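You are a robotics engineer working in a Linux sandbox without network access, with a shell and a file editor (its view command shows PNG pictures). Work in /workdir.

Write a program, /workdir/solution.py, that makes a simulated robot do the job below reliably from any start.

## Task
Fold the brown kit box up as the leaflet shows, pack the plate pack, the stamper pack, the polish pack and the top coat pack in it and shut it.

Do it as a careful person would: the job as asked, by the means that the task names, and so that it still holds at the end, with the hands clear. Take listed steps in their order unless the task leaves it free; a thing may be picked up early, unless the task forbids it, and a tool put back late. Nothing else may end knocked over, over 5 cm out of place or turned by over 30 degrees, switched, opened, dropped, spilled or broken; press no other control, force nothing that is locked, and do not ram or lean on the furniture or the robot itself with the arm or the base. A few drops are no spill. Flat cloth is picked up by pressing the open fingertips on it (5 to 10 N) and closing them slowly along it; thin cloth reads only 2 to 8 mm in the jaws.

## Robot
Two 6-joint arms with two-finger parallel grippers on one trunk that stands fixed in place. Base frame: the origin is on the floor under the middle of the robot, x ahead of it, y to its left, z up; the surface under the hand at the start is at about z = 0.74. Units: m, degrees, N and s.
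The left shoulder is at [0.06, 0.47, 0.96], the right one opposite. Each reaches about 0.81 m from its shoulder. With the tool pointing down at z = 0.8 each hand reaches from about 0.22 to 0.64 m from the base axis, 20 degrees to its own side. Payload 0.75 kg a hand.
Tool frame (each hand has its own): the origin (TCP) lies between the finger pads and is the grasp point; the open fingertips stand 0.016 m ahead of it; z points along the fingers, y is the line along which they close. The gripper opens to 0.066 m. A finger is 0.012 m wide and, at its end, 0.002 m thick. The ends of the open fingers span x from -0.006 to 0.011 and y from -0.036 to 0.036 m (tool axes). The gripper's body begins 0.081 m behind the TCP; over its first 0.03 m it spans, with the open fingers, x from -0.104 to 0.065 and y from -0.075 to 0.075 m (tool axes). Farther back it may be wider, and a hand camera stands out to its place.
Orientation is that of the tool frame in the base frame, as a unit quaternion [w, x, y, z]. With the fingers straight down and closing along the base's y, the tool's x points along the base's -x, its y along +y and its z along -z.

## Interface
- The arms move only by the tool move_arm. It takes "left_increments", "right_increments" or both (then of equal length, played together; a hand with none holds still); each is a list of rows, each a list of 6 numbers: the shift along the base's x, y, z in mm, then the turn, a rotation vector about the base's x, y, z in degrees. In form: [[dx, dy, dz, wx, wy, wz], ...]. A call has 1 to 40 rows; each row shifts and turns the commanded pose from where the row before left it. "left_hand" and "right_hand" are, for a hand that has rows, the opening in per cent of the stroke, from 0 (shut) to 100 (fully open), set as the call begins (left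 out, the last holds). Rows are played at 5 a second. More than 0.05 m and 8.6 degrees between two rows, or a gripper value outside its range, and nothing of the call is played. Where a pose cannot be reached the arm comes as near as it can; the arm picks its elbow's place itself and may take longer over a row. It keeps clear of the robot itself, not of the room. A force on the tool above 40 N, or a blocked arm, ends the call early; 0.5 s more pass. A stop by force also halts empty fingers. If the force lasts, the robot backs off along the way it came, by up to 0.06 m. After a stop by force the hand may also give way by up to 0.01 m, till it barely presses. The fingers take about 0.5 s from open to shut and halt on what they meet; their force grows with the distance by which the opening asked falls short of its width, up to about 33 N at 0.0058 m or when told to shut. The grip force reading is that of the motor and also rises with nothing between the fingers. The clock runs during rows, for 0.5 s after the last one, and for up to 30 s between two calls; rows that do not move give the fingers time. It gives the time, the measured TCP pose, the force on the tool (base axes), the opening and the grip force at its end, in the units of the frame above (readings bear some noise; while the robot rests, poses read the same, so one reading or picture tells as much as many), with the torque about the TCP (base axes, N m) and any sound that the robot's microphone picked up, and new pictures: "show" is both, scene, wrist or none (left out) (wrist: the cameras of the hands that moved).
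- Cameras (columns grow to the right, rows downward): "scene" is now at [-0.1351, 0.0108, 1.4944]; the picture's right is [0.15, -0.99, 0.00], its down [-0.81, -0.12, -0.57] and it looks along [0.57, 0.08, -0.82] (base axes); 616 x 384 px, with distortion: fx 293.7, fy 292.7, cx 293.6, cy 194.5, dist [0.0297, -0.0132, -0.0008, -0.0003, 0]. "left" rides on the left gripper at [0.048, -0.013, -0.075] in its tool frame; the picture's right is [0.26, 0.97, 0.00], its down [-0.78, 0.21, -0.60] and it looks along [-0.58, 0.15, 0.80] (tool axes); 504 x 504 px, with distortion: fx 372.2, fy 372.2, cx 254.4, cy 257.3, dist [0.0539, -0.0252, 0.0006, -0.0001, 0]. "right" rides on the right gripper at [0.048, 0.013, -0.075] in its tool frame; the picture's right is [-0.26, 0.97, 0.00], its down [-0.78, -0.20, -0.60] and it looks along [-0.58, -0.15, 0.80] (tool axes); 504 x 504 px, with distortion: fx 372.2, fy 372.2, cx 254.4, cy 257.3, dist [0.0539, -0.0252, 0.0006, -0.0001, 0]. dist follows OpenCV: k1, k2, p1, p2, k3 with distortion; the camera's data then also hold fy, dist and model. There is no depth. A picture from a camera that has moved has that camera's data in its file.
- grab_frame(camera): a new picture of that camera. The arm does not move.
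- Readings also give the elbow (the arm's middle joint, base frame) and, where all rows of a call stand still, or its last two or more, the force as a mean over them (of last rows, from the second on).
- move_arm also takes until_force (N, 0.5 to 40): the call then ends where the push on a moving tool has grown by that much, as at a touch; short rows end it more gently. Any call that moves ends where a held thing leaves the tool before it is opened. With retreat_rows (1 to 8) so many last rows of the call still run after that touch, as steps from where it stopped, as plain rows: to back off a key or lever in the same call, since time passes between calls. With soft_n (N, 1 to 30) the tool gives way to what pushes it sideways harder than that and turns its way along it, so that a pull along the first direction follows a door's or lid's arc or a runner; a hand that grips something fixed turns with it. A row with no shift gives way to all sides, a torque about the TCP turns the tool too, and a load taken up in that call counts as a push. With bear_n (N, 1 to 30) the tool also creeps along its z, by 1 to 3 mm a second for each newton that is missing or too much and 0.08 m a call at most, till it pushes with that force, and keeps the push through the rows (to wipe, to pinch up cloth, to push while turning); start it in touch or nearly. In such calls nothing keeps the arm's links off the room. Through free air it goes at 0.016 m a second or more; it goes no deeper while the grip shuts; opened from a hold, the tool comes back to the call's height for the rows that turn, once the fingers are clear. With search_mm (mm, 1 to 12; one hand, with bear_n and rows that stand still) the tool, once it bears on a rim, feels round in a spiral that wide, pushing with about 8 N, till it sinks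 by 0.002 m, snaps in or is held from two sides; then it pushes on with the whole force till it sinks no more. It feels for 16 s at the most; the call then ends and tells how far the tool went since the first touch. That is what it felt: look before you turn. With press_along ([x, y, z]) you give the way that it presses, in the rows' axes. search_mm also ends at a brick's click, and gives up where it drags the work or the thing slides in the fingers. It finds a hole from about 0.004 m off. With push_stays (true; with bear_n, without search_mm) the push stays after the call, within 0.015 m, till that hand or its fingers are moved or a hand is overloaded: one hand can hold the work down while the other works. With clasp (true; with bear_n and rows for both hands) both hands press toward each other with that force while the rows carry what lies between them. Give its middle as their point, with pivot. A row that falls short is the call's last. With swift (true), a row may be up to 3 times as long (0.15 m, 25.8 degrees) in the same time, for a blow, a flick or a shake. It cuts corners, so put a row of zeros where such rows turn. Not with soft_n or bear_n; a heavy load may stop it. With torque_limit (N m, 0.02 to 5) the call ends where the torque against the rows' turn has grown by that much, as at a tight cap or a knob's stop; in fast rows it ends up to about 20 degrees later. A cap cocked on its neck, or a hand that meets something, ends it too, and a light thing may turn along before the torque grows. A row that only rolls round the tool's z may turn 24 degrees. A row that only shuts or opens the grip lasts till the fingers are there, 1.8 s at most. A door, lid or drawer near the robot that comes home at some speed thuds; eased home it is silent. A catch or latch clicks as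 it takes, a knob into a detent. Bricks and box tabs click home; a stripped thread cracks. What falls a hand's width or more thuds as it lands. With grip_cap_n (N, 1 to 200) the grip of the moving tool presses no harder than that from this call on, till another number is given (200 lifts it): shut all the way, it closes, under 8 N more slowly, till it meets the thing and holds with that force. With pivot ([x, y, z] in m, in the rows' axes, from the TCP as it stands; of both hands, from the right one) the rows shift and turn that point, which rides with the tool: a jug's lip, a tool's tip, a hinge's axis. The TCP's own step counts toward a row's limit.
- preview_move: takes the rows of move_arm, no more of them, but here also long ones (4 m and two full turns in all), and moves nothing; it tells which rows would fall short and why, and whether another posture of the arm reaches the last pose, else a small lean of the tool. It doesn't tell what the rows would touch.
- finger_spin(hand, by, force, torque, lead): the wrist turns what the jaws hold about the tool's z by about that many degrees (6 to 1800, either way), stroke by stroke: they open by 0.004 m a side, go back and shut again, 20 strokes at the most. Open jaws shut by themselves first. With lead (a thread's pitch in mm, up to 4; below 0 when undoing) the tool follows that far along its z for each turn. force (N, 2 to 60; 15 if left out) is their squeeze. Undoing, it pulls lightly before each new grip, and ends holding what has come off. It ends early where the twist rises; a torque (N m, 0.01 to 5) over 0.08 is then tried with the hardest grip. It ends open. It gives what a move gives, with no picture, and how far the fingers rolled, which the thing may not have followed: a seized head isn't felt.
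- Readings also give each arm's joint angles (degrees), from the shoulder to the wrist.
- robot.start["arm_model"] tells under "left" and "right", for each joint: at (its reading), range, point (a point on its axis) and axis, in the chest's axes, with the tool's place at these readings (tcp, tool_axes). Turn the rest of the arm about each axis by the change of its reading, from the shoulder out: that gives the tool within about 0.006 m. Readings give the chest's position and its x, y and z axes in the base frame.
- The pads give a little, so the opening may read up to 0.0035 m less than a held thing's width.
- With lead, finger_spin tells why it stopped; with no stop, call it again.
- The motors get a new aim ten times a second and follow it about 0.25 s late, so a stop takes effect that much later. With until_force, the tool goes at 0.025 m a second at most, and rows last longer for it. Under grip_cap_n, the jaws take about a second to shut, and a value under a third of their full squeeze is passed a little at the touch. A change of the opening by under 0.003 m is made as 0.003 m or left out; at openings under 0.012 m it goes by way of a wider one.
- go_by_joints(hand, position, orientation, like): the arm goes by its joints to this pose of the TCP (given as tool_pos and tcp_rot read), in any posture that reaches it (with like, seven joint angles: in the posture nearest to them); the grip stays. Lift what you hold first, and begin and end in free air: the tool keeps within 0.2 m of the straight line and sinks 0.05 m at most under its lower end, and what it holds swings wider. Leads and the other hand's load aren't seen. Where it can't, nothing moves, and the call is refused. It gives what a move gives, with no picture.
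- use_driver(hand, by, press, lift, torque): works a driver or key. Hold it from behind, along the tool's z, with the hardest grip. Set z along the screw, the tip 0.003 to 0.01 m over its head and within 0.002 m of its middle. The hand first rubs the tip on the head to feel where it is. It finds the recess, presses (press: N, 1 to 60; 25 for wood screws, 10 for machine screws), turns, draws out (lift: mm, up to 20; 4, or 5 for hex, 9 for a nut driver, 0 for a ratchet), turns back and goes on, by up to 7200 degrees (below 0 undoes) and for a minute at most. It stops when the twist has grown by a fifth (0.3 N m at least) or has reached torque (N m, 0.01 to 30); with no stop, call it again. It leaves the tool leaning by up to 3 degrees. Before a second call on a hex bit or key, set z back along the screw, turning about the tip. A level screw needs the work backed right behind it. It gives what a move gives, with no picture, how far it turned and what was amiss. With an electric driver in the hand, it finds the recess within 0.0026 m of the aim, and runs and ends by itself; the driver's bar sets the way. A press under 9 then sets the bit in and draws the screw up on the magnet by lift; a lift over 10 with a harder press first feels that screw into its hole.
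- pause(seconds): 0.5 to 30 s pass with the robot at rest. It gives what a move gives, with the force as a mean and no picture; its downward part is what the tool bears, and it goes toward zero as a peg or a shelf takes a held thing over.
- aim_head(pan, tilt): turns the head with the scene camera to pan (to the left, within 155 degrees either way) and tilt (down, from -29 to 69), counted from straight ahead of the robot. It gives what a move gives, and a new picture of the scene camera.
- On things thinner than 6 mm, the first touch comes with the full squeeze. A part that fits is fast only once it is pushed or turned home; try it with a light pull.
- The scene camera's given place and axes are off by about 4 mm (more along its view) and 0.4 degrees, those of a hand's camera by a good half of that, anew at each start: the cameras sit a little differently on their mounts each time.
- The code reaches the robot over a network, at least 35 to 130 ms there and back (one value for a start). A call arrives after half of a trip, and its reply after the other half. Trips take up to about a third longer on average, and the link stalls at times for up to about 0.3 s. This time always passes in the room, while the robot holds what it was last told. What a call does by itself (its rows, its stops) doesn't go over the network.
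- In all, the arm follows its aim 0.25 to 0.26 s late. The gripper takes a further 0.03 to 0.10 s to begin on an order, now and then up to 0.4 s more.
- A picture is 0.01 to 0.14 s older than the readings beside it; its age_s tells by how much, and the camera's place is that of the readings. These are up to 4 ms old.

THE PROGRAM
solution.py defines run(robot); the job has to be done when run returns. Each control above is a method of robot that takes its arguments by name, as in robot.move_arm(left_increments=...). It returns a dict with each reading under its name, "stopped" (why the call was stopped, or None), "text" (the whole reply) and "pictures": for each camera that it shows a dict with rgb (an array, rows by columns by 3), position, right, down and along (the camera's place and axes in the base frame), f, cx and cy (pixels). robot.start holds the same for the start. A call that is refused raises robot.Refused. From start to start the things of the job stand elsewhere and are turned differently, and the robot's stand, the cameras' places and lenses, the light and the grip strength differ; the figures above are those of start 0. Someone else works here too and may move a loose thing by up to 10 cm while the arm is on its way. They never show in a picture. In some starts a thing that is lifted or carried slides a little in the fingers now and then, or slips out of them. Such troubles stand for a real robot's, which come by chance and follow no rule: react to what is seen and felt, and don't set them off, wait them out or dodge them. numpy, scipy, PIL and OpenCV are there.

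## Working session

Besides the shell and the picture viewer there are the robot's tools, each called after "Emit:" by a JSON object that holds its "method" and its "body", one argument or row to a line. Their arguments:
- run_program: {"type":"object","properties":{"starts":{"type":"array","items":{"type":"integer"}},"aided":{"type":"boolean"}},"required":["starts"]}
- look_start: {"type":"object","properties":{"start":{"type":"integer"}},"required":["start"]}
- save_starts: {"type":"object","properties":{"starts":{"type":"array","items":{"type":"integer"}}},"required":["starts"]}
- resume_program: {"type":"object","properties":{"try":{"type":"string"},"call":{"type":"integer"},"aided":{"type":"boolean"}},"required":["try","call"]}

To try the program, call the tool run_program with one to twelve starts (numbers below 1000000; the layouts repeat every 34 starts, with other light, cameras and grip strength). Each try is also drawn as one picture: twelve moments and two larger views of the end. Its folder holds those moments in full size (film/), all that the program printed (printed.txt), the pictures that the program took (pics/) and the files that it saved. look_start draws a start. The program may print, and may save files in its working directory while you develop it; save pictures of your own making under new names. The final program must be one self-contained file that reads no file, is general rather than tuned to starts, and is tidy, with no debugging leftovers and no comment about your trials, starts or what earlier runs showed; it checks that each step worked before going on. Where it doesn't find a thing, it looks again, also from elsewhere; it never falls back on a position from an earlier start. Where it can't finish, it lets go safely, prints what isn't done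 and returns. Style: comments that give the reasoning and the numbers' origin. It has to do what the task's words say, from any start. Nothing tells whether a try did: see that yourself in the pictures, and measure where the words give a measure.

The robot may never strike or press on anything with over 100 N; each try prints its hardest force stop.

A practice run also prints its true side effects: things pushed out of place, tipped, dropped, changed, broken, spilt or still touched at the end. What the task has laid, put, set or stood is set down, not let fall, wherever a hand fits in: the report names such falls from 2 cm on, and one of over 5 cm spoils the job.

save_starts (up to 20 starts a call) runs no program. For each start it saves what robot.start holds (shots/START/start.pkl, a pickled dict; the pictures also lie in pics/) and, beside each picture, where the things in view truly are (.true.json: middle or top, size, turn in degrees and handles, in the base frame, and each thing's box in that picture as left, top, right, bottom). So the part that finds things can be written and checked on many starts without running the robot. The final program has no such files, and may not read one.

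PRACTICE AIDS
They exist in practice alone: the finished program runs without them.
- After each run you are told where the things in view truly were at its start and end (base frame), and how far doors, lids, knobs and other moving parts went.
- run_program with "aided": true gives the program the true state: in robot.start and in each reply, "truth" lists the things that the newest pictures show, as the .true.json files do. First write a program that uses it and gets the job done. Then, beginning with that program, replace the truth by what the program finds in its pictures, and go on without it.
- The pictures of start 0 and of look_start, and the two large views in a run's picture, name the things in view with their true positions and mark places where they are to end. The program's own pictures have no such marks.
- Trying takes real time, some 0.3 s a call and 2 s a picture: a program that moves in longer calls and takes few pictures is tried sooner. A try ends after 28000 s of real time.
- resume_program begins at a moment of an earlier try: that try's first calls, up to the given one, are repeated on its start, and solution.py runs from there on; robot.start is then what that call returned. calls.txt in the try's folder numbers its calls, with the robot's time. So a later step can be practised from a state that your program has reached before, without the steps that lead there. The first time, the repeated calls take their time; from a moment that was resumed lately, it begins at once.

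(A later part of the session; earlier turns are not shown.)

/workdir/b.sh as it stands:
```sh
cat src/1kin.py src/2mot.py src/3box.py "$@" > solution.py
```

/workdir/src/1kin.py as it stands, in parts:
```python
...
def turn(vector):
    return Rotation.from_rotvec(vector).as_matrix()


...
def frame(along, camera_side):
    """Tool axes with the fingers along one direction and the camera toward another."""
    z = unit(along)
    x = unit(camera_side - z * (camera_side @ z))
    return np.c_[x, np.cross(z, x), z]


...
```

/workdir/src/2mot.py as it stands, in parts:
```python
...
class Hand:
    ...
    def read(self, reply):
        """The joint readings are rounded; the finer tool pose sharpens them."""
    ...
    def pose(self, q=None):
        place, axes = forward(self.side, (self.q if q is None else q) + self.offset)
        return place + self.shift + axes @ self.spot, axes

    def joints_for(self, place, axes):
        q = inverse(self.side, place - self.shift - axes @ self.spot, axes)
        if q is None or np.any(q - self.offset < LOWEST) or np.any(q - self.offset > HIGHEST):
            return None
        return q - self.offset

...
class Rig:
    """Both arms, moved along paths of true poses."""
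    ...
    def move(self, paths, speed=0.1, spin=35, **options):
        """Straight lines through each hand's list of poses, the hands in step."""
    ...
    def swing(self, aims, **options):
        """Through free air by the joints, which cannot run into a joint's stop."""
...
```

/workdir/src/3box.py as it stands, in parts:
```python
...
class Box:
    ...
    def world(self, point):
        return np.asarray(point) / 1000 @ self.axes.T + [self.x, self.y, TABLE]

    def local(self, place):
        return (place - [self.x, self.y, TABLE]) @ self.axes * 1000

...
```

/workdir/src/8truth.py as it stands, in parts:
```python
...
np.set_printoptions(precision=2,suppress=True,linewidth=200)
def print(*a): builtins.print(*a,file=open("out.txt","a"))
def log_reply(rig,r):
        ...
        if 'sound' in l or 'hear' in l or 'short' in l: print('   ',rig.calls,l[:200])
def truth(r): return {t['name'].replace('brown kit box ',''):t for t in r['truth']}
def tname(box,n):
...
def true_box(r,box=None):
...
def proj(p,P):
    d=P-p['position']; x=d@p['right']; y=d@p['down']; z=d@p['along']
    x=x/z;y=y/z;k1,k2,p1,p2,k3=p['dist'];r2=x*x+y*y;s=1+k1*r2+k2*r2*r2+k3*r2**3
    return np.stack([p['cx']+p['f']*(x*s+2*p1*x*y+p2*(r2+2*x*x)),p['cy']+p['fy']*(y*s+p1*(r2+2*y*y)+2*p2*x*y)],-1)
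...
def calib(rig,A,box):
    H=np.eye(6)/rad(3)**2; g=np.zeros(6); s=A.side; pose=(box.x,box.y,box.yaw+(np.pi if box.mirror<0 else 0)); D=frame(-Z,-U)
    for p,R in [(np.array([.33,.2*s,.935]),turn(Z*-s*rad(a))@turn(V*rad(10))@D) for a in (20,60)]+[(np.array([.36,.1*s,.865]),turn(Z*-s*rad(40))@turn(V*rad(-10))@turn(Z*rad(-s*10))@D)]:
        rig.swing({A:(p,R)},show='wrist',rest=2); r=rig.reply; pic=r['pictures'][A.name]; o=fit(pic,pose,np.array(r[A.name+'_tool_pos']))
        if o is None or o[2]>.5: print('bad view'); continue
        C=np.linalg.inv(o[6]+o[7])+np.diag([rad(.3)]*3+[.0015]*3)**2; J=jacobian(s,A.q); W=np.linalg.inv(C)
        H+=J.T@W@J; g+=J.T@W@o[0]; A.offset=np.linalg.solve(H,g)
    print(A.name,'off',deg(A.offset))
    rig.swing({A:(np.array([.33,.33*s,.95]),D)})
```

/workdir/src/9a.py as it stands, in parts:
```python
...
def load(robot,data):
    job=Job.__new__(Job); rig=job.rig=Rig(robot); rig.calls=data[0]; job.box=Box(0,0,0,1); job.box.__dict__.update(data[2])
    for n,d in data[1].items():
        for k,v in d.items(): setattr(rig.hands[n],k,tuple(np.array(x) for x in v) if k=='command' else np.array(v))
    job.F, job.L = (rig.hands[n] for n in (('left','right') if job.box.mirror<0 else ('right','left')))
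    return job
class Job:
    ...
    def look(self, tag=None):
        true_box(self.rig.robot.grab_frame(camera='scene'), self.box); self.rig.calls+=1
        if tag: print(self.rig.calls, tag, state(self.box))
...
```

View /workdir/v/a.png

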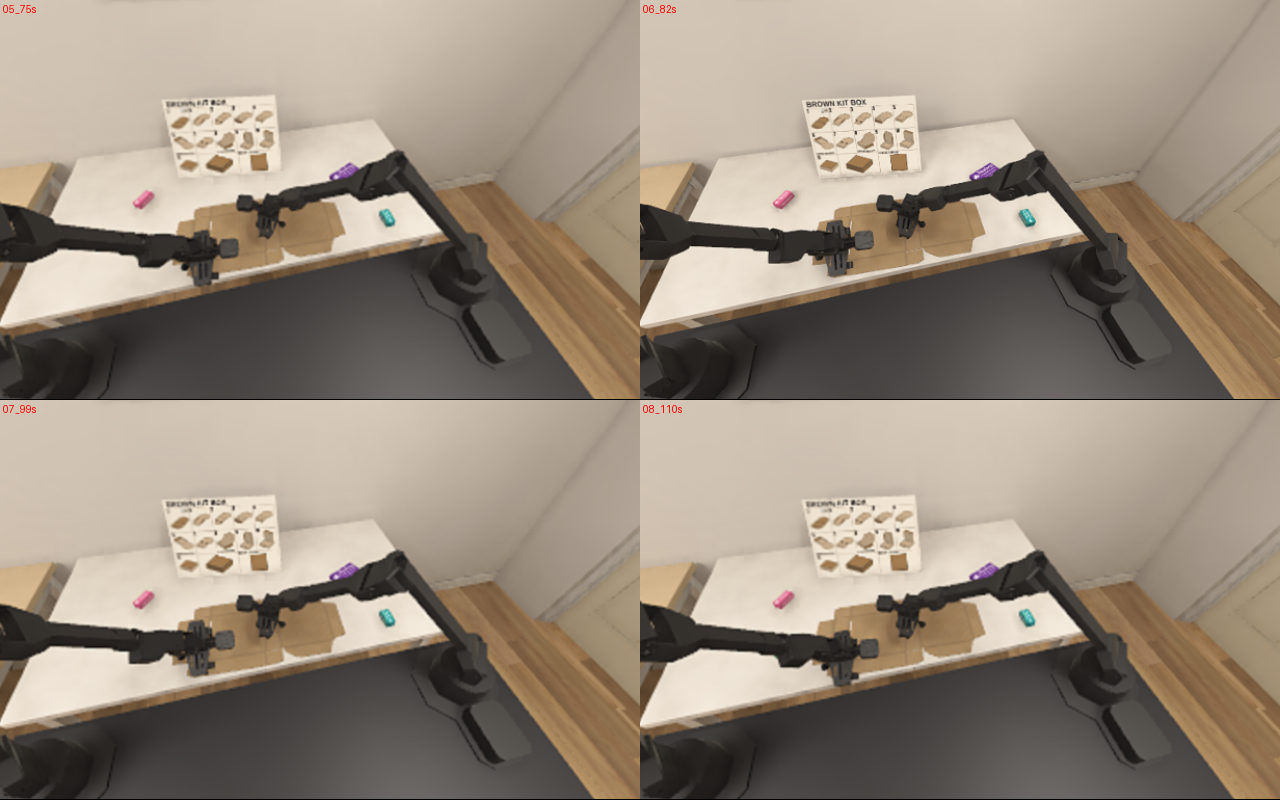

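```bash
cd /workdir && cat > t1.py <<'EOF'
import pickle,json,glob,numpy as np
exec(open('src/1kin.py').read()+open('src/2mot.py').read()+open('src/3box.py').read()+open('src/8truth.py').read().replace('def print(','def print_('))
for s in range(0,34):
    st=pickle.load(open(f'shots/{s}/start.pkl','rb'))
    f=[x for x in glob.glob(f'shots/{s}/pics/*scene.true.json')][0]
    T=json.load(open(f)); T=T if isinstance(T,list) else T.get('things',T)
    if s==0: print(type(T), T[0] if isinstance(T,list) else T.keys(), st['pictures']['scene'].keys())
    box=true_box({'truth':T}); p=st['pictures']['scene']; im=p['rgb'].astype(float)
    def col(pts):
        uv=proj(p,np.array([box.world(x) for x in pts])).round().astype(int); c=im[uv[:,1].clip(0,383),uv[:,0].clip(0,615)]; c=c[c.mean(1)>60]; return np.median(c,0)
    c=col([(u,v,0) for u in range(-80,81,20) for v in range(-180,350,20)]); t=col([(u,v,0) for u in (165,175) for v in range(-180,350,10)])
    b=lambda c:np.log(c[0]/c[2])
    z=[x['centre'][2] for x in T if x['name']=='brown kit box'][0]
    print(s,c,t,round(b(c),2),round(b(t),2),round(b(c)-b(t),2),round(c[1]/t[1],2),z,round(np.percentile(im.mean(2),5)))
EOF
python3 t1.py
```

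```text
<class 'list'> {'name': 'brown kit box', 'centre': [0.338, 0.119, 0.741], 'size': [0.182, 0.189, 0.002], 'yaw': 4.0, 'tilt': 0, 'foot_top_z': [0.74, 0.742], 'box': [243, 179, 312, 235]} dict_keys(['position', 'right', 'down', 'along', 'f', 'cx', 'cy', 'fy', 'dist', 'model', 'age_s', 'rgb'])
0 [129. 115.  92.] [177.  183.5 187. ] 0.34 -0.05 0.39 0.63 0.741 28
1 [132. 105.  74.] [170.5 159.  146. ] 0.58 0.16 0.42 0.66 0.741 24
2 [153. 126.  94.] [195.5 188.  178.5] 0.49 0.09 0.4 0.67 0.741 31
3 [145. 122.  89.] [190.  185.  172.5] 0.49 0.1 0.39 0.66 0.741 32
4 [141. 110.  78.] [188. 172. 158.] 0.59 0.17 0.42 0.64 0.741 27
5 [153. 135. 104.] [187. 193. 188.] 0.39 -0.01 0.39 0.7 0.741 34
6 [135. 109.  75.] [180. 172. 154.] 0.59 0.16 0.43 0.63 0.741 28
7 [130. 110.  78.] [169.  166.5 153. ] 0.51 0.1 0.41 0.66 0.741 26
8 [147. 127.  95.] [198.5 200.  192. ] 0.44 0.03 0.4 0.64 0.741 32
9 [129.  99.  71.] [155. 140. 126.] 0.6 0.21 0.39 0.71 0.741 26
10 [115.  95.  70.] [154. 151. 142.] 0.5 0.08 0.42 0.63 0.741 22
11 [152. 128.  94.] [207. 202. 191.] 0.48 0.08 0.4 0.63 0.741 35
12 [124. 106.  80.] [164. 166. 160.] 0.44 0.02 0.41 0.64 0.741 25
13 [144. 119.  84.] [176.5 169.  154. ] 0.54 0.14 0.4 0.7 0.741 29
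14 [149. 125.  91.] [196.  192.  179.5] 0.49 0.09 0.41 0.65 0.741 33
15 [151. 124.  88.] [204.  195.5 180. ] 0.54 0.13 0.41 0.63 0.741 35
16 [197. 157. 112.] [245.  226.  206.5] 0.56 0.17 0.39 0.69 0.741 46
17 [153. 117.  81.] [182.5 164.  146. ] 0.64 0.22 0.41 0.71 0.741 28
18 [141. 112.  80.] [186. 174. 159.] 0.57 0.16 0.41 0.64 0.741 29
19 [111.  91.  71.] [142. 138. 137.] 0.45 0.04 0.41 0.66 0.741 20
20 [153. 118.  83.] [204. 185. 169.] 0.61 0.19 0.42 0.64 0.741 28
21 [164. 136. 103.] [207. 199. 192.] 0.47 0.08 0.39 0.68 0.741 38
22 [145. 116.  81.] [187.5 174.  158. ] 0.58 0.17 0.41 0.67 0.741 29
23 [141. 118.  88.] [188. 185. 176.] 0.47 0.07 0.41 0.64 0.741 28
24 [130. 111.  81.] [165.5 166.5 155. ] 0.47 0.07 0.41 0.67 0.741 28
25 [143. 119.  89.] [180. 174. 168.] 0.47 0.07 0.41 0.68 0.741 28
26 [140. 111.  78.] [188.  174.5 159. ] 0.58 0.17 0.42 0.64 0.741 30
27 [137. 112.  83.] [186. 178. 169.] 0.5 0.1 0.41 0.63 0.741 30
28 [133. 105.  77.] [174. 162. 153.] 0.55 0.13 0.42 0.65 0.741 26
29 [160.  137.   98.5] [209.5 205.5 191. ] 0.49 0.09 0.39 0.67 0.741 37
30 [138. 113.  82.] [184.  176.5 164.5] 0.52 0.11 0.41 0.64 0.741 30
31 [135.  110.   79.5] [180.5 172.  161. ] 0.53 0.11 0.42 0.64 0.741 27
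32 [141. 113.  83.] [185. 172. 161.] 0.53 0.14 0.39 0.66 0.741 34
33 [155. 127.  89.] [198. 190. 172.] 0.55 0.14 0.41 0.67 0.741 35
```

```bash
cd /workdir && cat > src/9c.py <<'EOF'
def run(robot):
    rig=Rig(robot); box=true_box(robot.start); rng=np.random.default_rng(5); data=[]
    rig.swing({h:(np.array([.33,.33*h.side,.96]),frame(-Z,-U)) for h in rig.hands.values()})
    for h in rig.hands.values(): calib(rig,h,box)
    def rec(h,kind):
        r=rig.reply; p=dict(r['pictures'][h.name]); p['rgb']=cv2.imencode('.png',p['rgb'])[1]
        true_box(r,box)
        data.append(dict(hand=h.name,kind=kind,q=h.q.copy(),pic=p,tcp=r[h.name+'_tool_pos'],rot=r[h.name+'_tcp_rot'],box=(box.x,box.y,box.yaw,box.mirror),offset=h.offset.copy(),gap=h.gap,push=h.push.copy(),heading=h.heading.copy()))
    for h in rig.hands.values():
        n=0
        while n<20:
            pt=np.array([rng.uniform(-130,150),rng.uniform(-200,370),rng.uniform(35,90)])
            R=turn(np.r_[rng.normal(0,.25,2),0])@turn(Z*rng.uniform(-np.pi,np.pi))@frame(-Z,-U); P=box.world(pt)
            if P[0]<.27 or P[0]>.54 or R[2,2]>-.8 or P[1]*h.side<-.1: continue
            q=h.joints_for(P,R); q2=h.joints_for(np.r_[P[:2],.735],R); q3=h.joints_for(np.r_[P[:2],.87],R)
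            if q is None or q2 is None or q3 is None or abs(q[5])>2.4: continue
            # the camera should see the blank's corner
            cam=P+R@[.048,0,-.09]; look=R@[-.58,0,.8]; hit=box.local(cam-look*(cam[2]-.74)/look[2])
            if look[2]>-.55 or abs(hit[0])>150 or not -200<hit[1]<370 or (P-R[:,2]*.15)[0]<.26: continue
            try:
                rig.swing({h:(np.r_[P[:2],.87],R)},opening={h:0})
                rig.move({h:[(P,R)]},speed=.12,show='wrist',rest=2); rec(h,'air')
                if n%4==3:
                    rig.move({h:[(np.r_[P[:2],.76],R)]},speed=.1)
                    rig.move({h:[(np.r_[P[:2],.735],R)]},speed=.03,free=False,show='wrist',rest=2); rec(h,'touch')
                    rig.move({h:[(np.r_[P[:2],h.pose()[0][2]],R)]},speed=.03,free=False,show='wrist',rest=2,push={h:-15*Z}); rec(h,'press')
                    rig.move({h:[(np.r_[P[:2],.76],R)]},speed=.05,free=False)
                rig.move({h:[(np.r_[P[:2],.87],R)]},speed=.15)
            except Stuck as e: print(e)
            n+=1
        rig.swing({h:(np.array([.33,.33*h.side,.96]),frame(-Z,-U))})
    pickle.dump(data,open('data.pkl','wb'))
EOF
sh b.sh src/8truth.py src/9c.py
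```

```text
(no output)
```

Emit:
{"method": "run_program", "body": {
  "starts": [16,15,3],
  "aided": true
}}

```text
start 16: the program ran to its end; ended at 360 s after 168 calls; force stops 1, the hardest at 40 N; side effects: none; picture: runs/020_start16/film.png
truly, at the start (base frame, m): brown kit box middle [0.387, 0.099, 0.741], turned 175.0 degrees; plate pack middle [0.609, -0.363, 0.749], turned -63.0 degrees; brown kit box inside top [0.387, 0.098, 0.742], turned 175.0 degrees; stamper pack middle [0.349, -0.435, 0.753], turned 3.0 degrees; polish pack middle [0.396, 0.381, 0.753], turned 74.0 degrees; top coat pack middle [0.642, 0.427, 0.753], turned -33.0 degrees; brown kit box lid middle [0.366, -0.138, 0.741], turned to 0.0 degrees (shut 90.0, open 0.0); brown kit box left lid wing middle [0.474, -0.151, 0.741], turned to 0.0 degrees (shut 90.0, open 0.0); brown kit box lid flap middle [0.356, -0.25, 0.741], turned to 0.0 degrees (shut 90.0, open 0.0); brown kit box right lid wing middle [0.258, -0.132, 0.741], turned to 0.0 degrees (shut 90.0, open 0.0); brown kit box back wall middle [0.376, -0.021, 0.741], turned to -0.0 degrees (shut 90.0, open 0.0); brown kit box front wall middle [0.398, 0.219, 0.741], turned to -0.0 degrees (shut 90.0, open 0.0); brown kit box wall top middle [0.4, 0.248, 0.741], turned to -0.0 degrees (shut 90.0, open 0.0); brown kit box left back ear middle [0.493, -0.031, 0.741], turned to 0.0 degrees (shut 90.0, open 0.0); brown kit box right front ear middle [0.282, 0.23, 0.741], turned to -0.0 degrees (shut 90.0, open 0.0); brown kit box inner wall middle [0.403, 0.275, 0.741], turned to -0.0 degrees (shut 90.0, open 0.0)
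truly, at the end (base frame, m): brown kit box middle [0.389, 0.087, 0.741], turned 175.0 degrees; plate pack middle [0.609, -0.363, 0.749], turned -63.0 degrees; brown kit box inside top [0.389, 0.085, 0.742], turned 175.0 degrees; stamper pack middle [0.349, -0.435, 0.753], turned 3.0 degrees; polish pack middle [0.396, 0.381, 0.753], turned 74.0 degrees; top coat pack middle [0.642, 0.427, 0.753], turned -33.0 degrees; brown kit box lid flap middle [0.361, -0.263, 0.741], turned to 0.0 degrees (shut 90.0, open 0.0); brown kit box inner wall middle [0.403, 0.263, 0.741], turned to -0.0 degrees (shut 90.0, open 0.0); brown kit box wall top middle [0.401, 0.235, 0.741], turned to -0.0 degrees (shut 90.0, open 0.0); brown kit box right front ear middle [0.282, 0.217, 0.741], turned to 0.1 degrees (shut 90.0, open 0.0); brown kit box front wall middle [0.398, 0.207, 0.741], turned to 0.1 degrees (shut 90.0, open 0.0); brown kit box lid middle [0.37, -0.15, 0.741], turned to -0.0 degrees (shut 90.0, open 0.0); brown kit box right lid wing middle [0.261, -0.146, 0.741], turned to 0.0 degrees (shut 90.0, open 0.0); brown kit box left lid wing middle [0.478, -0.163, 0.741], turned to 0.1 degrees (shut 90.0, open 0.0); brown kit box left front ear middle [0.515, 0.198, 0.741], turned to 0.0 degrees (shut 90.0, open 0.0); brown kit box right side middle [0.272, 0.096, 0.741], turned to 0.0 degrees (shut 90.0, open 0.0)
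truly, parts that move: brown kit box lid turns from 90 (shut) to 0 (open) degrees: 0 at the start, 0 to 0 on the way, -0 at the end; brown kit box left lid wing turns from 90 (shut) to 0 (open) degrees: 0 at the start, 0 to 0.1 on the way, 0.1 at the end; brown kit box lid flap turns from 90 (shut) to 0 (open) degrees: 0 at the start, 0 to 0 on the way, 0 at the end; brown kit box right lid wing turns from 90 (shut) to 0 (open) degrees: 0 at the start, 0 to 0 on the way, 0 at the end; brown kit box back wall turns from 90 (shut) to 0 (open) degrees: -0 at the start, -0 to -0 on the way, -0 at the end; brown kit box front wall turns from 90 (shut) to 0 (open) degrees: -0 at the start, -0 to 0.1 on the way, 0.1 at the end; brown kit box wall top turns from 90 (shut) to 0 (open) degrees: -0 at the start, -0 to -0 on the way, -0 at the end; brown kit box left back ear turns from 90 (shut) to 0 (open) degrees: 0 at the start, 0 to 0 on the way, 0 at the end

start 15: the program ran to its end; ended at 353 s after 171 calls; force stops 0; side effects: none; picture: runs/020_start15/film.png
truly, at the start (base frame, m): brown kit box middle [0.408, 0.076, 0.741], turned 167.0 degrees; plate pack middle [0.306, -0.399, 0.749], turned 59.0 degrees; brown kit box inside top [0.408, 0.075, 0.742], turned 167.0 degrees; stamper pack middle [0.585, -0.385, 0.753], turned 132.0 degrees; polish pack middle [0.364, 0.331, 0.753], turned -15.0 degrees; top coat pack middle [0.498, 0.377, 0.753], turned 152.0 degrees; brown kit box right side middle [0.294, 0.102, 0.741], turned to 0.0 degrees (shut 90.0, open 0.0); brown kit box right front ear middle [0.322, 0.221, 0.741], turned to -0.0 degrees (shut 90.0, open 0.0); brown kit box front wall middle [0.436, 0.194, 0.741],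 turned to -0.0 degrees (shut 90.0, open 0.0); brown kit box wall top middle [0.442, 0.222, 0.741], turned to -0.0 degrees (shut 90.0, open 0.0); brown kit box right back ear middle [0.268, -0.015, 0.741], turned to 0.0 degrees (shut 90.0, open 0.0); brown kit box inner wall middle [0.448, 0.249, 0.741], turned to -0.0 degrees (shut 90.0, open 0.0); brown kit box right lid wing middle [0.249, -0.135, 0.741], turned to 0.0 degrees (shut 90.0, open 0.0); brown kit box back wall middle [0.381, -0.041, 0.741], turned to -0.0 degrees (shut 90.0, open 0.0); brown kit box lid middle [0.355, -0.155, 0.741], turned to 0.0 degrees (shut 90.0, open 0.0); brown kit box left side middle [0.523, 0.05, 0.741], turned to 0.0 degrees (shut 90.0, open 0.0)
truly, at the end (base frame, m): brown kit box middle [0.397, 0.075, 0.741], turned 167.0 degrees; plate pack middle [0.306, -0.399, 0.749], turned 59.0 degrees; brown kit box inside top [0.397, 0.074, 0.742], turned 167.0 degrees; stamper pack middle [0.585, -0.385, 0.753], turned 132.0 degrees; polish pack middle [0.364, 0.331, 0.753], turned -15.0 degrees; top coat pack middle [0.498, 0.377, 0.753], turned 152.0 degrees; brown kit box lid flap middle [0.318, -0.266, 0.741], turned to 0.0 degrees (shut 90.0, open 0.0); brown kit box right front ear middle [0.31, 0.22, 0.741], turned to 0.2 degrees (shut 90.0, open 0.0); brown kit box inner wall middle [0.437, 0.248, 0.741], turned to 0.0 degrees (shut 90.0, open 0.0); brown kit box wall top middle [0.43, 0.22, 0.741], turned to 0.0 degrees (shut 90.0, open 0.0); brown kit box front wall middle [0.424, 0.193, 0.741], turned to 0.1 degrees (shut 90.0, open 0.0); brown kit box lid middle [0.344, -0.156, 0.741], turned to 0.0 degrees (shut 90.0, open 0.0); brown kit box left lid wing middle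 [0.448, -0.185, 0.741], turned to 0.0 degrees (shut 90.0, open 0.0); brown kit box right lid wing middle [0.237, -0.136, 0.741], turned to 0.0 degrees (shut 90.0, open 0.0); brown kit box right side middle [0.283, 0.101, 0.741], turned to 0.1 degrees (shut 90.0, open 0.0); brown kit box left front ear middle [0.538, 0.167, 0.741], turned to 0.0 degrees (shut 90.0, open 0.0)
truly, parts that move: brown kit box right side turns from 90 (shut) to 0 (open) degrees: 0 at the start, 0 to 0.1 on the way, 0.1 at the end; brown kit box right front ear turns from 90 (shut) to 0 (open) degrees: -0 at the start, -0 to 0.2 on the way, 0.2 at the end; brown kit box front wall turns from 90 (shut) to 0 (open) degrees: -0 at the start, -0 to 0.1 on the way, 0.1 at the end; brown kit box wall top turns from 90 (shut) to 0 (open) degrees: -0 at the start, -0 to -0 on the way, 0 at the end; brown kit box right back ear turns from 90 (shut) to 0 (open) degrees: 0 at the start, 0 to 0.1 on the way, 0.1 at the end; brown kit box inner wall turns from 90 (shut) to 0 (open) degrees: -0 at the start, -0 to -0 on the way, 0 at the end; brown kit box right lid wing turns from 90 (shut) to 0 (open) degrees: 0 at the start, 0 to 0 on the way, 0 at the end; brown kit box back wall turns from 90 (shut) to 0 (open) degrees: -0 at the start, -0 to -0 on the way, -0 at the end

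start 3: the program ran to its end; ended at 346 s after 171 calls; force stops 0; side effects: none; picture: runs/020_start3/film.png
truly, at the start (base frame, m): brown kit box middle [0.416, 0.059, 0.741], turned 163.0 degrees; plate pack middle [0.347, -0.395, 0.749], turned 107.0 degrees; brown kit box inside top [0.416, 0.057, 0.742], turned 163.0 degrees; stamper pack middle [0.579, -0.411, 0.753], turned -32.0 degrees; polish pack middle [0.581, 0.299, 0.753], turned -165.0 degrees; top coat pack middle [0.437, 0.38, 0.753], turned 15.0 degrees; brown kit box right front ear middle [0.34, 0.209, 0.741], turned to -0.0 degrees (shut 90.0, open 0.0); brown kit box front wall middle [0.451, 0.174, 0.741], turned to -0.0 degrees (shut 90.0, open 0.0); brown kit box wall top middle [0.46, 0.201, 0.741], turned to -0.0 degrees (shut 90.0, open 0.0); brown kit box inner wall middle [0.468, 0.228, 0.741], turned to -0.0 degrees (shut 90.0, open 0.0); brown kit box lid middle [0.346, -0.169, 0.741], turned to 0.0 degrees (shut 90.0, open 0.0); brown kit box right side middle [0.304, 0.093, 0.741], turned to 0.0 degrees (shut 90.0, open 0.0); brown kit box right lid wing middle [0.242, -0.141, 0.741], turned to 0.0 degrees (shut 90.0, open 0.0); brown kit box back wall middle [0.381, -0.057, 0.741], turned to -0.0 degrees (shut 90.0, open 0.0); brown kit box right back ear middle [0.269, -0.022, 0.741], turned to 0.0 degrees (shut 90.0, open 0.0); brown kit box lid flap middle [0.313, -0.277, 0.741], turned to 0.0 degrees (shut 90.0, open 0.0)
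truly, at the end (base frame, m): brown kit box middle [0.418, 0.053, 0.741], turned 164.0 degrees; plate pack middle [0.347, -0.395, 0.749], turned 107.0 degrees; brown kit box inside top [0.418, 0.052, 0.742], turned 164.0 degrees; stamper pack middle [0.579, -0.411, 0.753], turned -32.0 degrees; polish pack middle [0.581, 0.299, 0.753], turned -165.0 degrees; top coat pack middle [0.437, 0.38, 0.753], turned 15.0 degrees; brown kit box lid flap middle [0.319, -0.283, 0.741], turned to 0.1 degrees (shut 90.0, open 0.0); brown kit box right front ear middle [0.34, 0.202, 0.741], turned to 0.1 degrees (shut 90.0, open 0.0); brown kit box lid middle [0.351, -0.175, 0.741], turned to 0.0 degrees (shut 90.0, open 0.0); brown kit box left lid wing middle [0.454, -0.209, 0.741], turned to 0.1 degrees (shut 90.0, open 0.0); brown kit box inner wall middle [0.468, 0.223, 0.741], turned to 0.0 degrees (shut 90.0, open 0.0); brown kit box wall top middle [0.46, 0.196, 0.741], turned to 0.0 degrees (shut 90.0, open 0.0); brown kit box front wall middle [0.452, 0.169, 0.741], turned to 0.2 degrees (shut 90.0, open 0.0); brown kit box right lid wing middle [0.246, -0.148, 0.741], turned to 0.0 degrees (shut 90.0, open 0.0); brown kit box right side middle [0.306, 0.086, 0.741], turned to 0.1 degrees (shut 90.0, open 0.0); brown kit box back wall middle [0.384, -0.063, 0.741], turned to -0.0 degrees (shut 90.0, open 0.0)
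truly, parts that move: brown kit box right front ear turns from 90 (shut) to 0 (open) degrees: -0 at the start, -0 to 0.1 on the way, 0.1 at the end; brown kit box front wall turns from 90 (shut) to 0 (open) degrees: -0 at the start, -0 to 0.2 on the way, 0.2 at the end; brown kit box wall top turns from 90 (shut) to 0 (open) degrees: -0 at the start, -0 to -0 on the way, 0 at the end; brown kit box inner wall turns from 90 (shut) to 0 (open) degrees: -0 at the start, -0 to -0 on the way, 0 at the end; brown kit box lid turns from 90 (shut) to 0 (open) degrees: 0 at the start, 0 to 0 on the way, 0 at the end; brown kit box right side turns from 90 (shut) to 0 (open) degrees: 0 at the start, 0 to 0.1 on the way, 0.1 at the end; brown kit box right lid wing turns from 90 (shut) to 0 (open) degrees: 0 at the start, 0 to 0 on the way, 0 at the end; brown kit box back wall turns from 90 (shut) to 0 (open) degrees: -0 at the start, -0 to -0 on the way, -0 at the end
```

```bash
cd /workdir && python3 - <<'EOF'
import pickle,cv2,numpy as np
D=pickle.load(open('runs/020_start15/data.pkl','rb'))
ims=[cv2.resize(cv2.imdecode(d['pic']['rgb'],1)[...,::-1],(252,252),interpolation=cv2.INTER_AREA) for d in D[:10]+D[30:40]]
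cv2.imwrite('v/a.png',np.vstack([np.hstack(ims[i:i+5]) for i in range(0,20,5)]))
print(len(D))
EOF
```

```text
60
```

View /workdir/v/a.png

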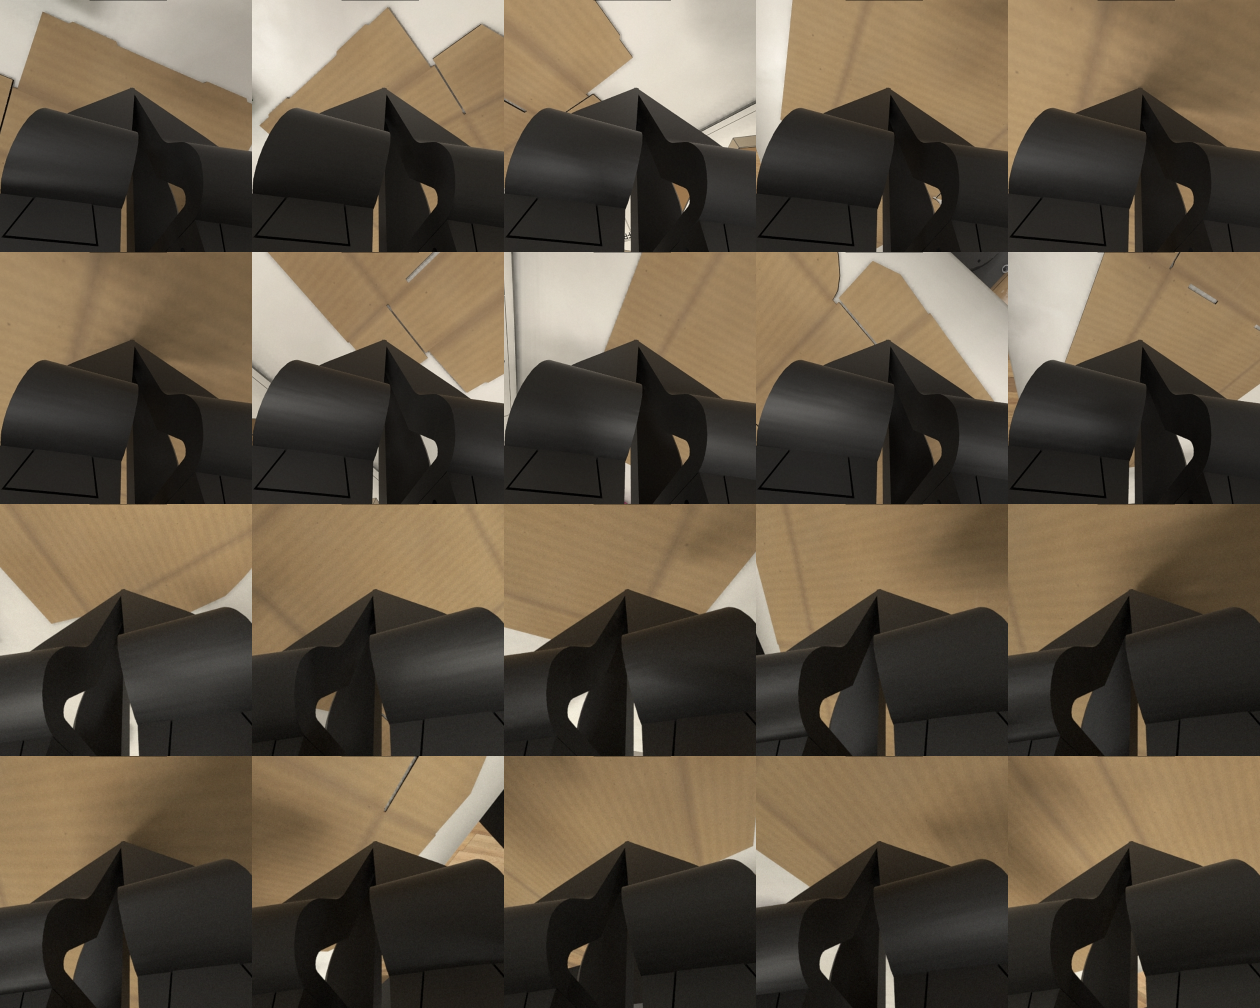

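```bash
cd /workdir
python3 - <<'EOF'
s=open('/workdir/src/9c.py').read()
s=s.replace("rng.uniform(35,90)]","rng.uniform(60,130)]").replace("opening={h:0})","opening={h:.066})").replace("abs(hit[0])>150 or not -200<hit[1]<370","not 60<abs(hit[0])<170 or not -200<hit[1]<370")
s=s.replace("if n%4==3:","if n%2==1:").replace("rig.move({h:[(np.r_[P[:2],.76],R)]},speed=.1)","rig.move({h:[(np.r_[P[:2],.76],R)]},speed=.12,opening={h:0})")
s=s.replace("free=False,show='wrist',rest=2); rec(h,'touch')","free=False,rest=2); rec(h,'touch')").replace("free=False,show='wrist',rest=2,push={h:-15*Z})","free=False,rest=2,push={h:-15*Z})")
s=s.replace("r=rig.reply; p=dict(r['pictures'][h.name]); p['rgb']=cv2.imencode('.png',p['rgb'])[1]\n        true_box(r,box)","r=rig.reply; p=None\n        if kind=='air': p=dict(r['pictures'][h.name]); p['rgb']=cv2.imencode('.png',p['rgb'])[1]; true_box(r,box)")
s=s.replace("rig.move({h:[(np.r_[P[:2],.87],R)]},speed=.15)","rig.move({h:[(np.r_[P[:2],.87],R)]},speed=.15,opening={h:.066})").replace("n<20","n<18")
open('/workdir/src/9c.py','w').write(s)
EOF
sh b.sh src/8truth.py src/9c.py
```

```text
(no output)
```

Emit:
{"method": "run_program", "body": {
  "starts": [16,15],
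  "aided": true
}}

```text
start 16: the program ran to its end; ended at 394 s after 193 calls; force stops 0; side effects: none; picture: runs/021_start16/film.png
truly, at the start (base frame, m): brown kit box middle [0.387, 0.099, 0.741], turned 175.0 degrees; plate pack middle [0.609, -0.363, 0.749], turned -63.0 degrees; brown kit box inside top [0.387, 0.098, 0.742], turned 175.0 degrees; stamper pack middle [0.349, -0.435, 0.753], turned 3.0 degrees; polish pack middle [0.396, 0.381, 0.753], turned 74.0 degrees; top coat pack middle [0.642, 0.427, 0.753], turned -33.0 degrees; brown kit box lid middle [0.366, -0.138, 0.741], turned to 0.0 degrees (shut 90.0, open 0.0); brown kit box left lid wing middle [0.474, -0.151, 0.741], turned to 0.0 degrees (shut 90.0, open 0.0); brown kit box lid flap middle [0.356, -0.25, 0.741], turned to 0.0 degrees (shut 90.0, open 0.0); brown kit box right lid wing middle [0.258, -0.132, 0.741], turned to 0.0 degrees (shut 90.0, open 0.0); brown kit box back wall middle [0.376, -0.021, 0.741], turned to -0.0 degrees (shut 90.0, open 0.0); brown kit box front wall middle [0.398, 0.219, 0.741], turned to -0.0 degrees (shut 90.0, open 0.0); brown kit box wall top middle [0.4, 0.248, 0.741], turned to -0.0 degrees (shut 90.0, open 0.0); brown kit box left back ear middle [0.493, -0.031, 0.741], turned to 0.0 degrees (shut 90.0, open 0.0); brown kit box right front ear middle [0.282, 0.23, 0.741], turned to -0.0 degrees (shut 90.0, open 0.0); brown kit box inner wall middle [0.403, 0.275, 0.741], turned to -0.0 degrees (shut 90.0, open 0.0)
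truly, at the end (base frame, m): brown kit box middle [0.377, 0.076, 0.741], turned 177.0 degrees; plate pack middle [0.609, -0.363, 0.749], turned -63.0 degrees; brown kit box inside top [0.377, 0.075, 0.742], turned 177.0 degrees; stamper pack middle [0.349, -0.435, 0.753], turned 3.0 degrees; polish pack middle [0.396, 0.381, 0.753], turned 74.0 degrees; top coat pack middle [0.642, 0.427, 0.753], turned -33.0 degrees; brown kit box lid flap middle [0.361, -0.274, 0.741], turned to 0.0 degrees (shut 90.0, open 0.0); brown kit box inner wall middle [0.385, 0.253, 0.741], turned to 0.0 degrees (shut 90.0, open 0.0); brown kit box wall top middle [0.384, 0.225, 0.741], turned to 0.2 degrees (shut 90.0, open 0.0); brown kit box front wall middle [0.382, 0.197, 0.741], turned to 0.1 degrees (shut 90.0, open 0.0); brown kit box right front ear middle [0.266, 0.203, 0.741], turned to 0.0 degrees (shut 90.0, open 0.0); brown kit box lid middle [0.366, -0.161, 0.741], turned to 0.0 degrees (shut 90.0, open 0.0); brown kit box right lid wing middle [0.258, -0.16, 0.741], turned to 0.1 degrees (shut 90.0, open 0.0); brown kit box left lid wing middle [0.474, -0.17, 0.741], turned to 0.1 degrees (shut 90.0, open 0.0); brown kit box left front ear middle [0.499, 0.193, 0.741], turned to 0.0 degrees (shut 90.0, open 0.0); brown kit box right side middle [0.26, 0.082, 0.741], turned to 0.1 degrees (shut 90.0, open 0.0)
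truly, parts that move: brown kit box lid turns from 90 (shut) to 0 (open) degrees: 0 at the start, 0 to 0 on the way, 0 at the end; brown kit box left lid wing turns from 90 (shut) to 0 (open) degrees: 0 at the start, 0 to 0.1 on the way, 0.1 at the end; brown kit box lid flap turns from 90 (shut) to 0 (open) degrees: 0 at the start, 0 to 0 on the way, 0 at the end; brown kit box right lid wing turns from 90 (shut) to 0 (open) degrees: 0 at the start, 0 to 0.1 on the way, 0.1 at the end; brown kit box back wall turns from 90 (shut) to 0 (open) degrees: -0 at the start, -0 to -0 on the way, -0 at the end; brown kit box front wall turns from 90 (shut) to 0 (open) degrees: -0 at the start, -0 to 0.1 on the way, 0.1 at the end; brown kit box wall top turns from 90 (shut) to 0 (open) degrees: -0 at the start, -0 to 0.2 on the way, 0.2 at the end; brown kit box left back ear turns from 90 (shut) to 0 (open) degrees: 0 at the start, 0 to 0 on the way, 0 at the end

start 15: the program ran to its end; ended at 378 s after 193 calls; force stops 0; side effects: none; picture: runs/021_start15/film.png
truly, at the start (base frame, m): brown kit box middle [0.408, 0.076, 0.741], turned 167.0 degrees; plate pack middle [0.306, -0.399, 0.749], turned 59.0 degrees; brown kit box inside top [0.408, 0.075, 0.742], turned 167.0 degrees; stamper pack middle [0.585, -0.385, 0.753], turned 132.0 degrees; polish pack middle [0.364, 0.331, 0.753], turned -15.0 degrees; top coat pack middle [0.498, 0.377, 0.753], turned 152.0 degrees; brown kit box right side middle [0.294, 0.102, 0.741], turned to 0.0 degrees (shut 90.0, open 0.0); brown kit box right front ear middle [0.322, 0.221, 0.741], turned to -0.0 degrees (shut 90.0, open 0.0); brown kit box front wall middle [0.436, 0.194, 0.741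], turned to -0.0 degrees (shut 90.0, open 0.0); brown kit box wall top middle [0.442, 0.222, 0.741], turned to -0.0 degrees (shut 90.0, open 0.0); brown kit box right back ear middle [0.268, -0.015, 0.741], turned to 0.0 degrees (shut 90.0, open 0.0); brown kit box inner wall middle [0.448, 0.249, 0.741], turned to -0.0 degrees (shut 90.0, open 0.0); brown kit box right lid wing middle [0.249, -0.135, 0.741], turned to 0.0 degrees (shut 90.0, open 0.0); brown kit box back wall middle [0.381, -0.041, 0.741], turned to -0.0 degrees (shut 90.0, open 0.0); brown kit box lid middle [0.355, -0.155, 0.741], turned to 0.0 degrees (shut 90.0, open 0.0); brown kit box left side middle [0.523, 0.05, 0.741], turned to 0.0 degrees (shut 90.0, open 0.0)
truly, at the end (base frame, m): brown kit box middle [0.398, 0.077, 0.741], turned 169.0 degrees; plate pack middle [0.306, -0.399, 0.749], turned 59.0 degrees; brown kit box inside top [0.398, 0.076, 0.742], turned 169.0 degrees; stamper pack middle [0.585, -0.385, 0.753], turned 132.0 degrees; polish pack middle [0.364, 0.331, 0.753], turned -15.0 degrees; top coat pack middle [0.498, 0.377, 0.753], turned 152.0 degrees; brown kit box lid flap middle [0.33, -0.267, 0.741], turned to 0.0 degrees (shut 90.0, open 0.0); brown kit box right front ear middle [0.307, 0.219, 0.741], turned to 0.4 degrees (shut 90.0, open 0.0); brown kit box inner wall middle [0.433, 0.251, 0.741], turned to 0.0 degrees (shut 90.0, open 0.0); brown kit box wall top middle [0.427, 0.223, 0.741], turned to 0.0 degrees (shut 90.0, open 0.0); brown kit box front wall middle [0.422, 0.196, 0.741], turned to 0.1 degrees (shut 90.0, open 0.0); brown kit box lid middle [0.352, -0.156, 0.741], turned to 0.0 degrees (shut 90.0, open 0.0); brown kit box left lid wing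 middle [0.457, -0.181, 0.741], turned to 0.1 degrees (shut 90.0, open 0.0); brown kit box right lid wing middle [0.245, -0.139, 0.741], turned to 0.1 degrees (shut 90.0, open 0.0); brown kit box right side middle [0.283, 0.1, 0.741], turned to 0.1 degrees (shut 90.0, open 0.0); brown kit box left front ear middle [0.536, 0.174, 0.741], turned to 0.0 degrees (shut 90.0, open 0.0)
truly, parts that move: brown kit box right side turns from 90 (shut) to 0 (open) degrees: 0 at the start, -0.1 to 0.1 on the way, 0.1 at the end; brown kit box right front ear turns from 90 (shut) to 0 (open) degrees: -0 at the start, -0 to 0.4 on the way, 0.4 at the end; brown kit box front wall turns from 90 (shut) to 0 (open) degrees: -0 at the start, -0 to 0.1 on the way, 0.1 at the end; brown kit box wall top turns from 90 (shut) to 0 (open) degrees: -0 at the start, -0 to -0 on the way, 0 at the end; brown kit box right back ear turns from 90 (shut) to 0 (open) degrees: 0 at the start, 0 to 0 on the way, 0 at the end; brown kit box inner wall turns from 90 (shut) to 0 (open) degrees: -0 at the start, -0 to -0 on the way, 0 at the end; brown kit box right lid wing turns from 90 (shut) to 0 (open) degrees: 0 at the start, 0 to 0.1 on the way, 0.1 at the end; brown kit box back wall turns from 90 (shut) to 0 (open) degrees: -0 at the start, -0 to -0 on the way, -0 at the end
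```

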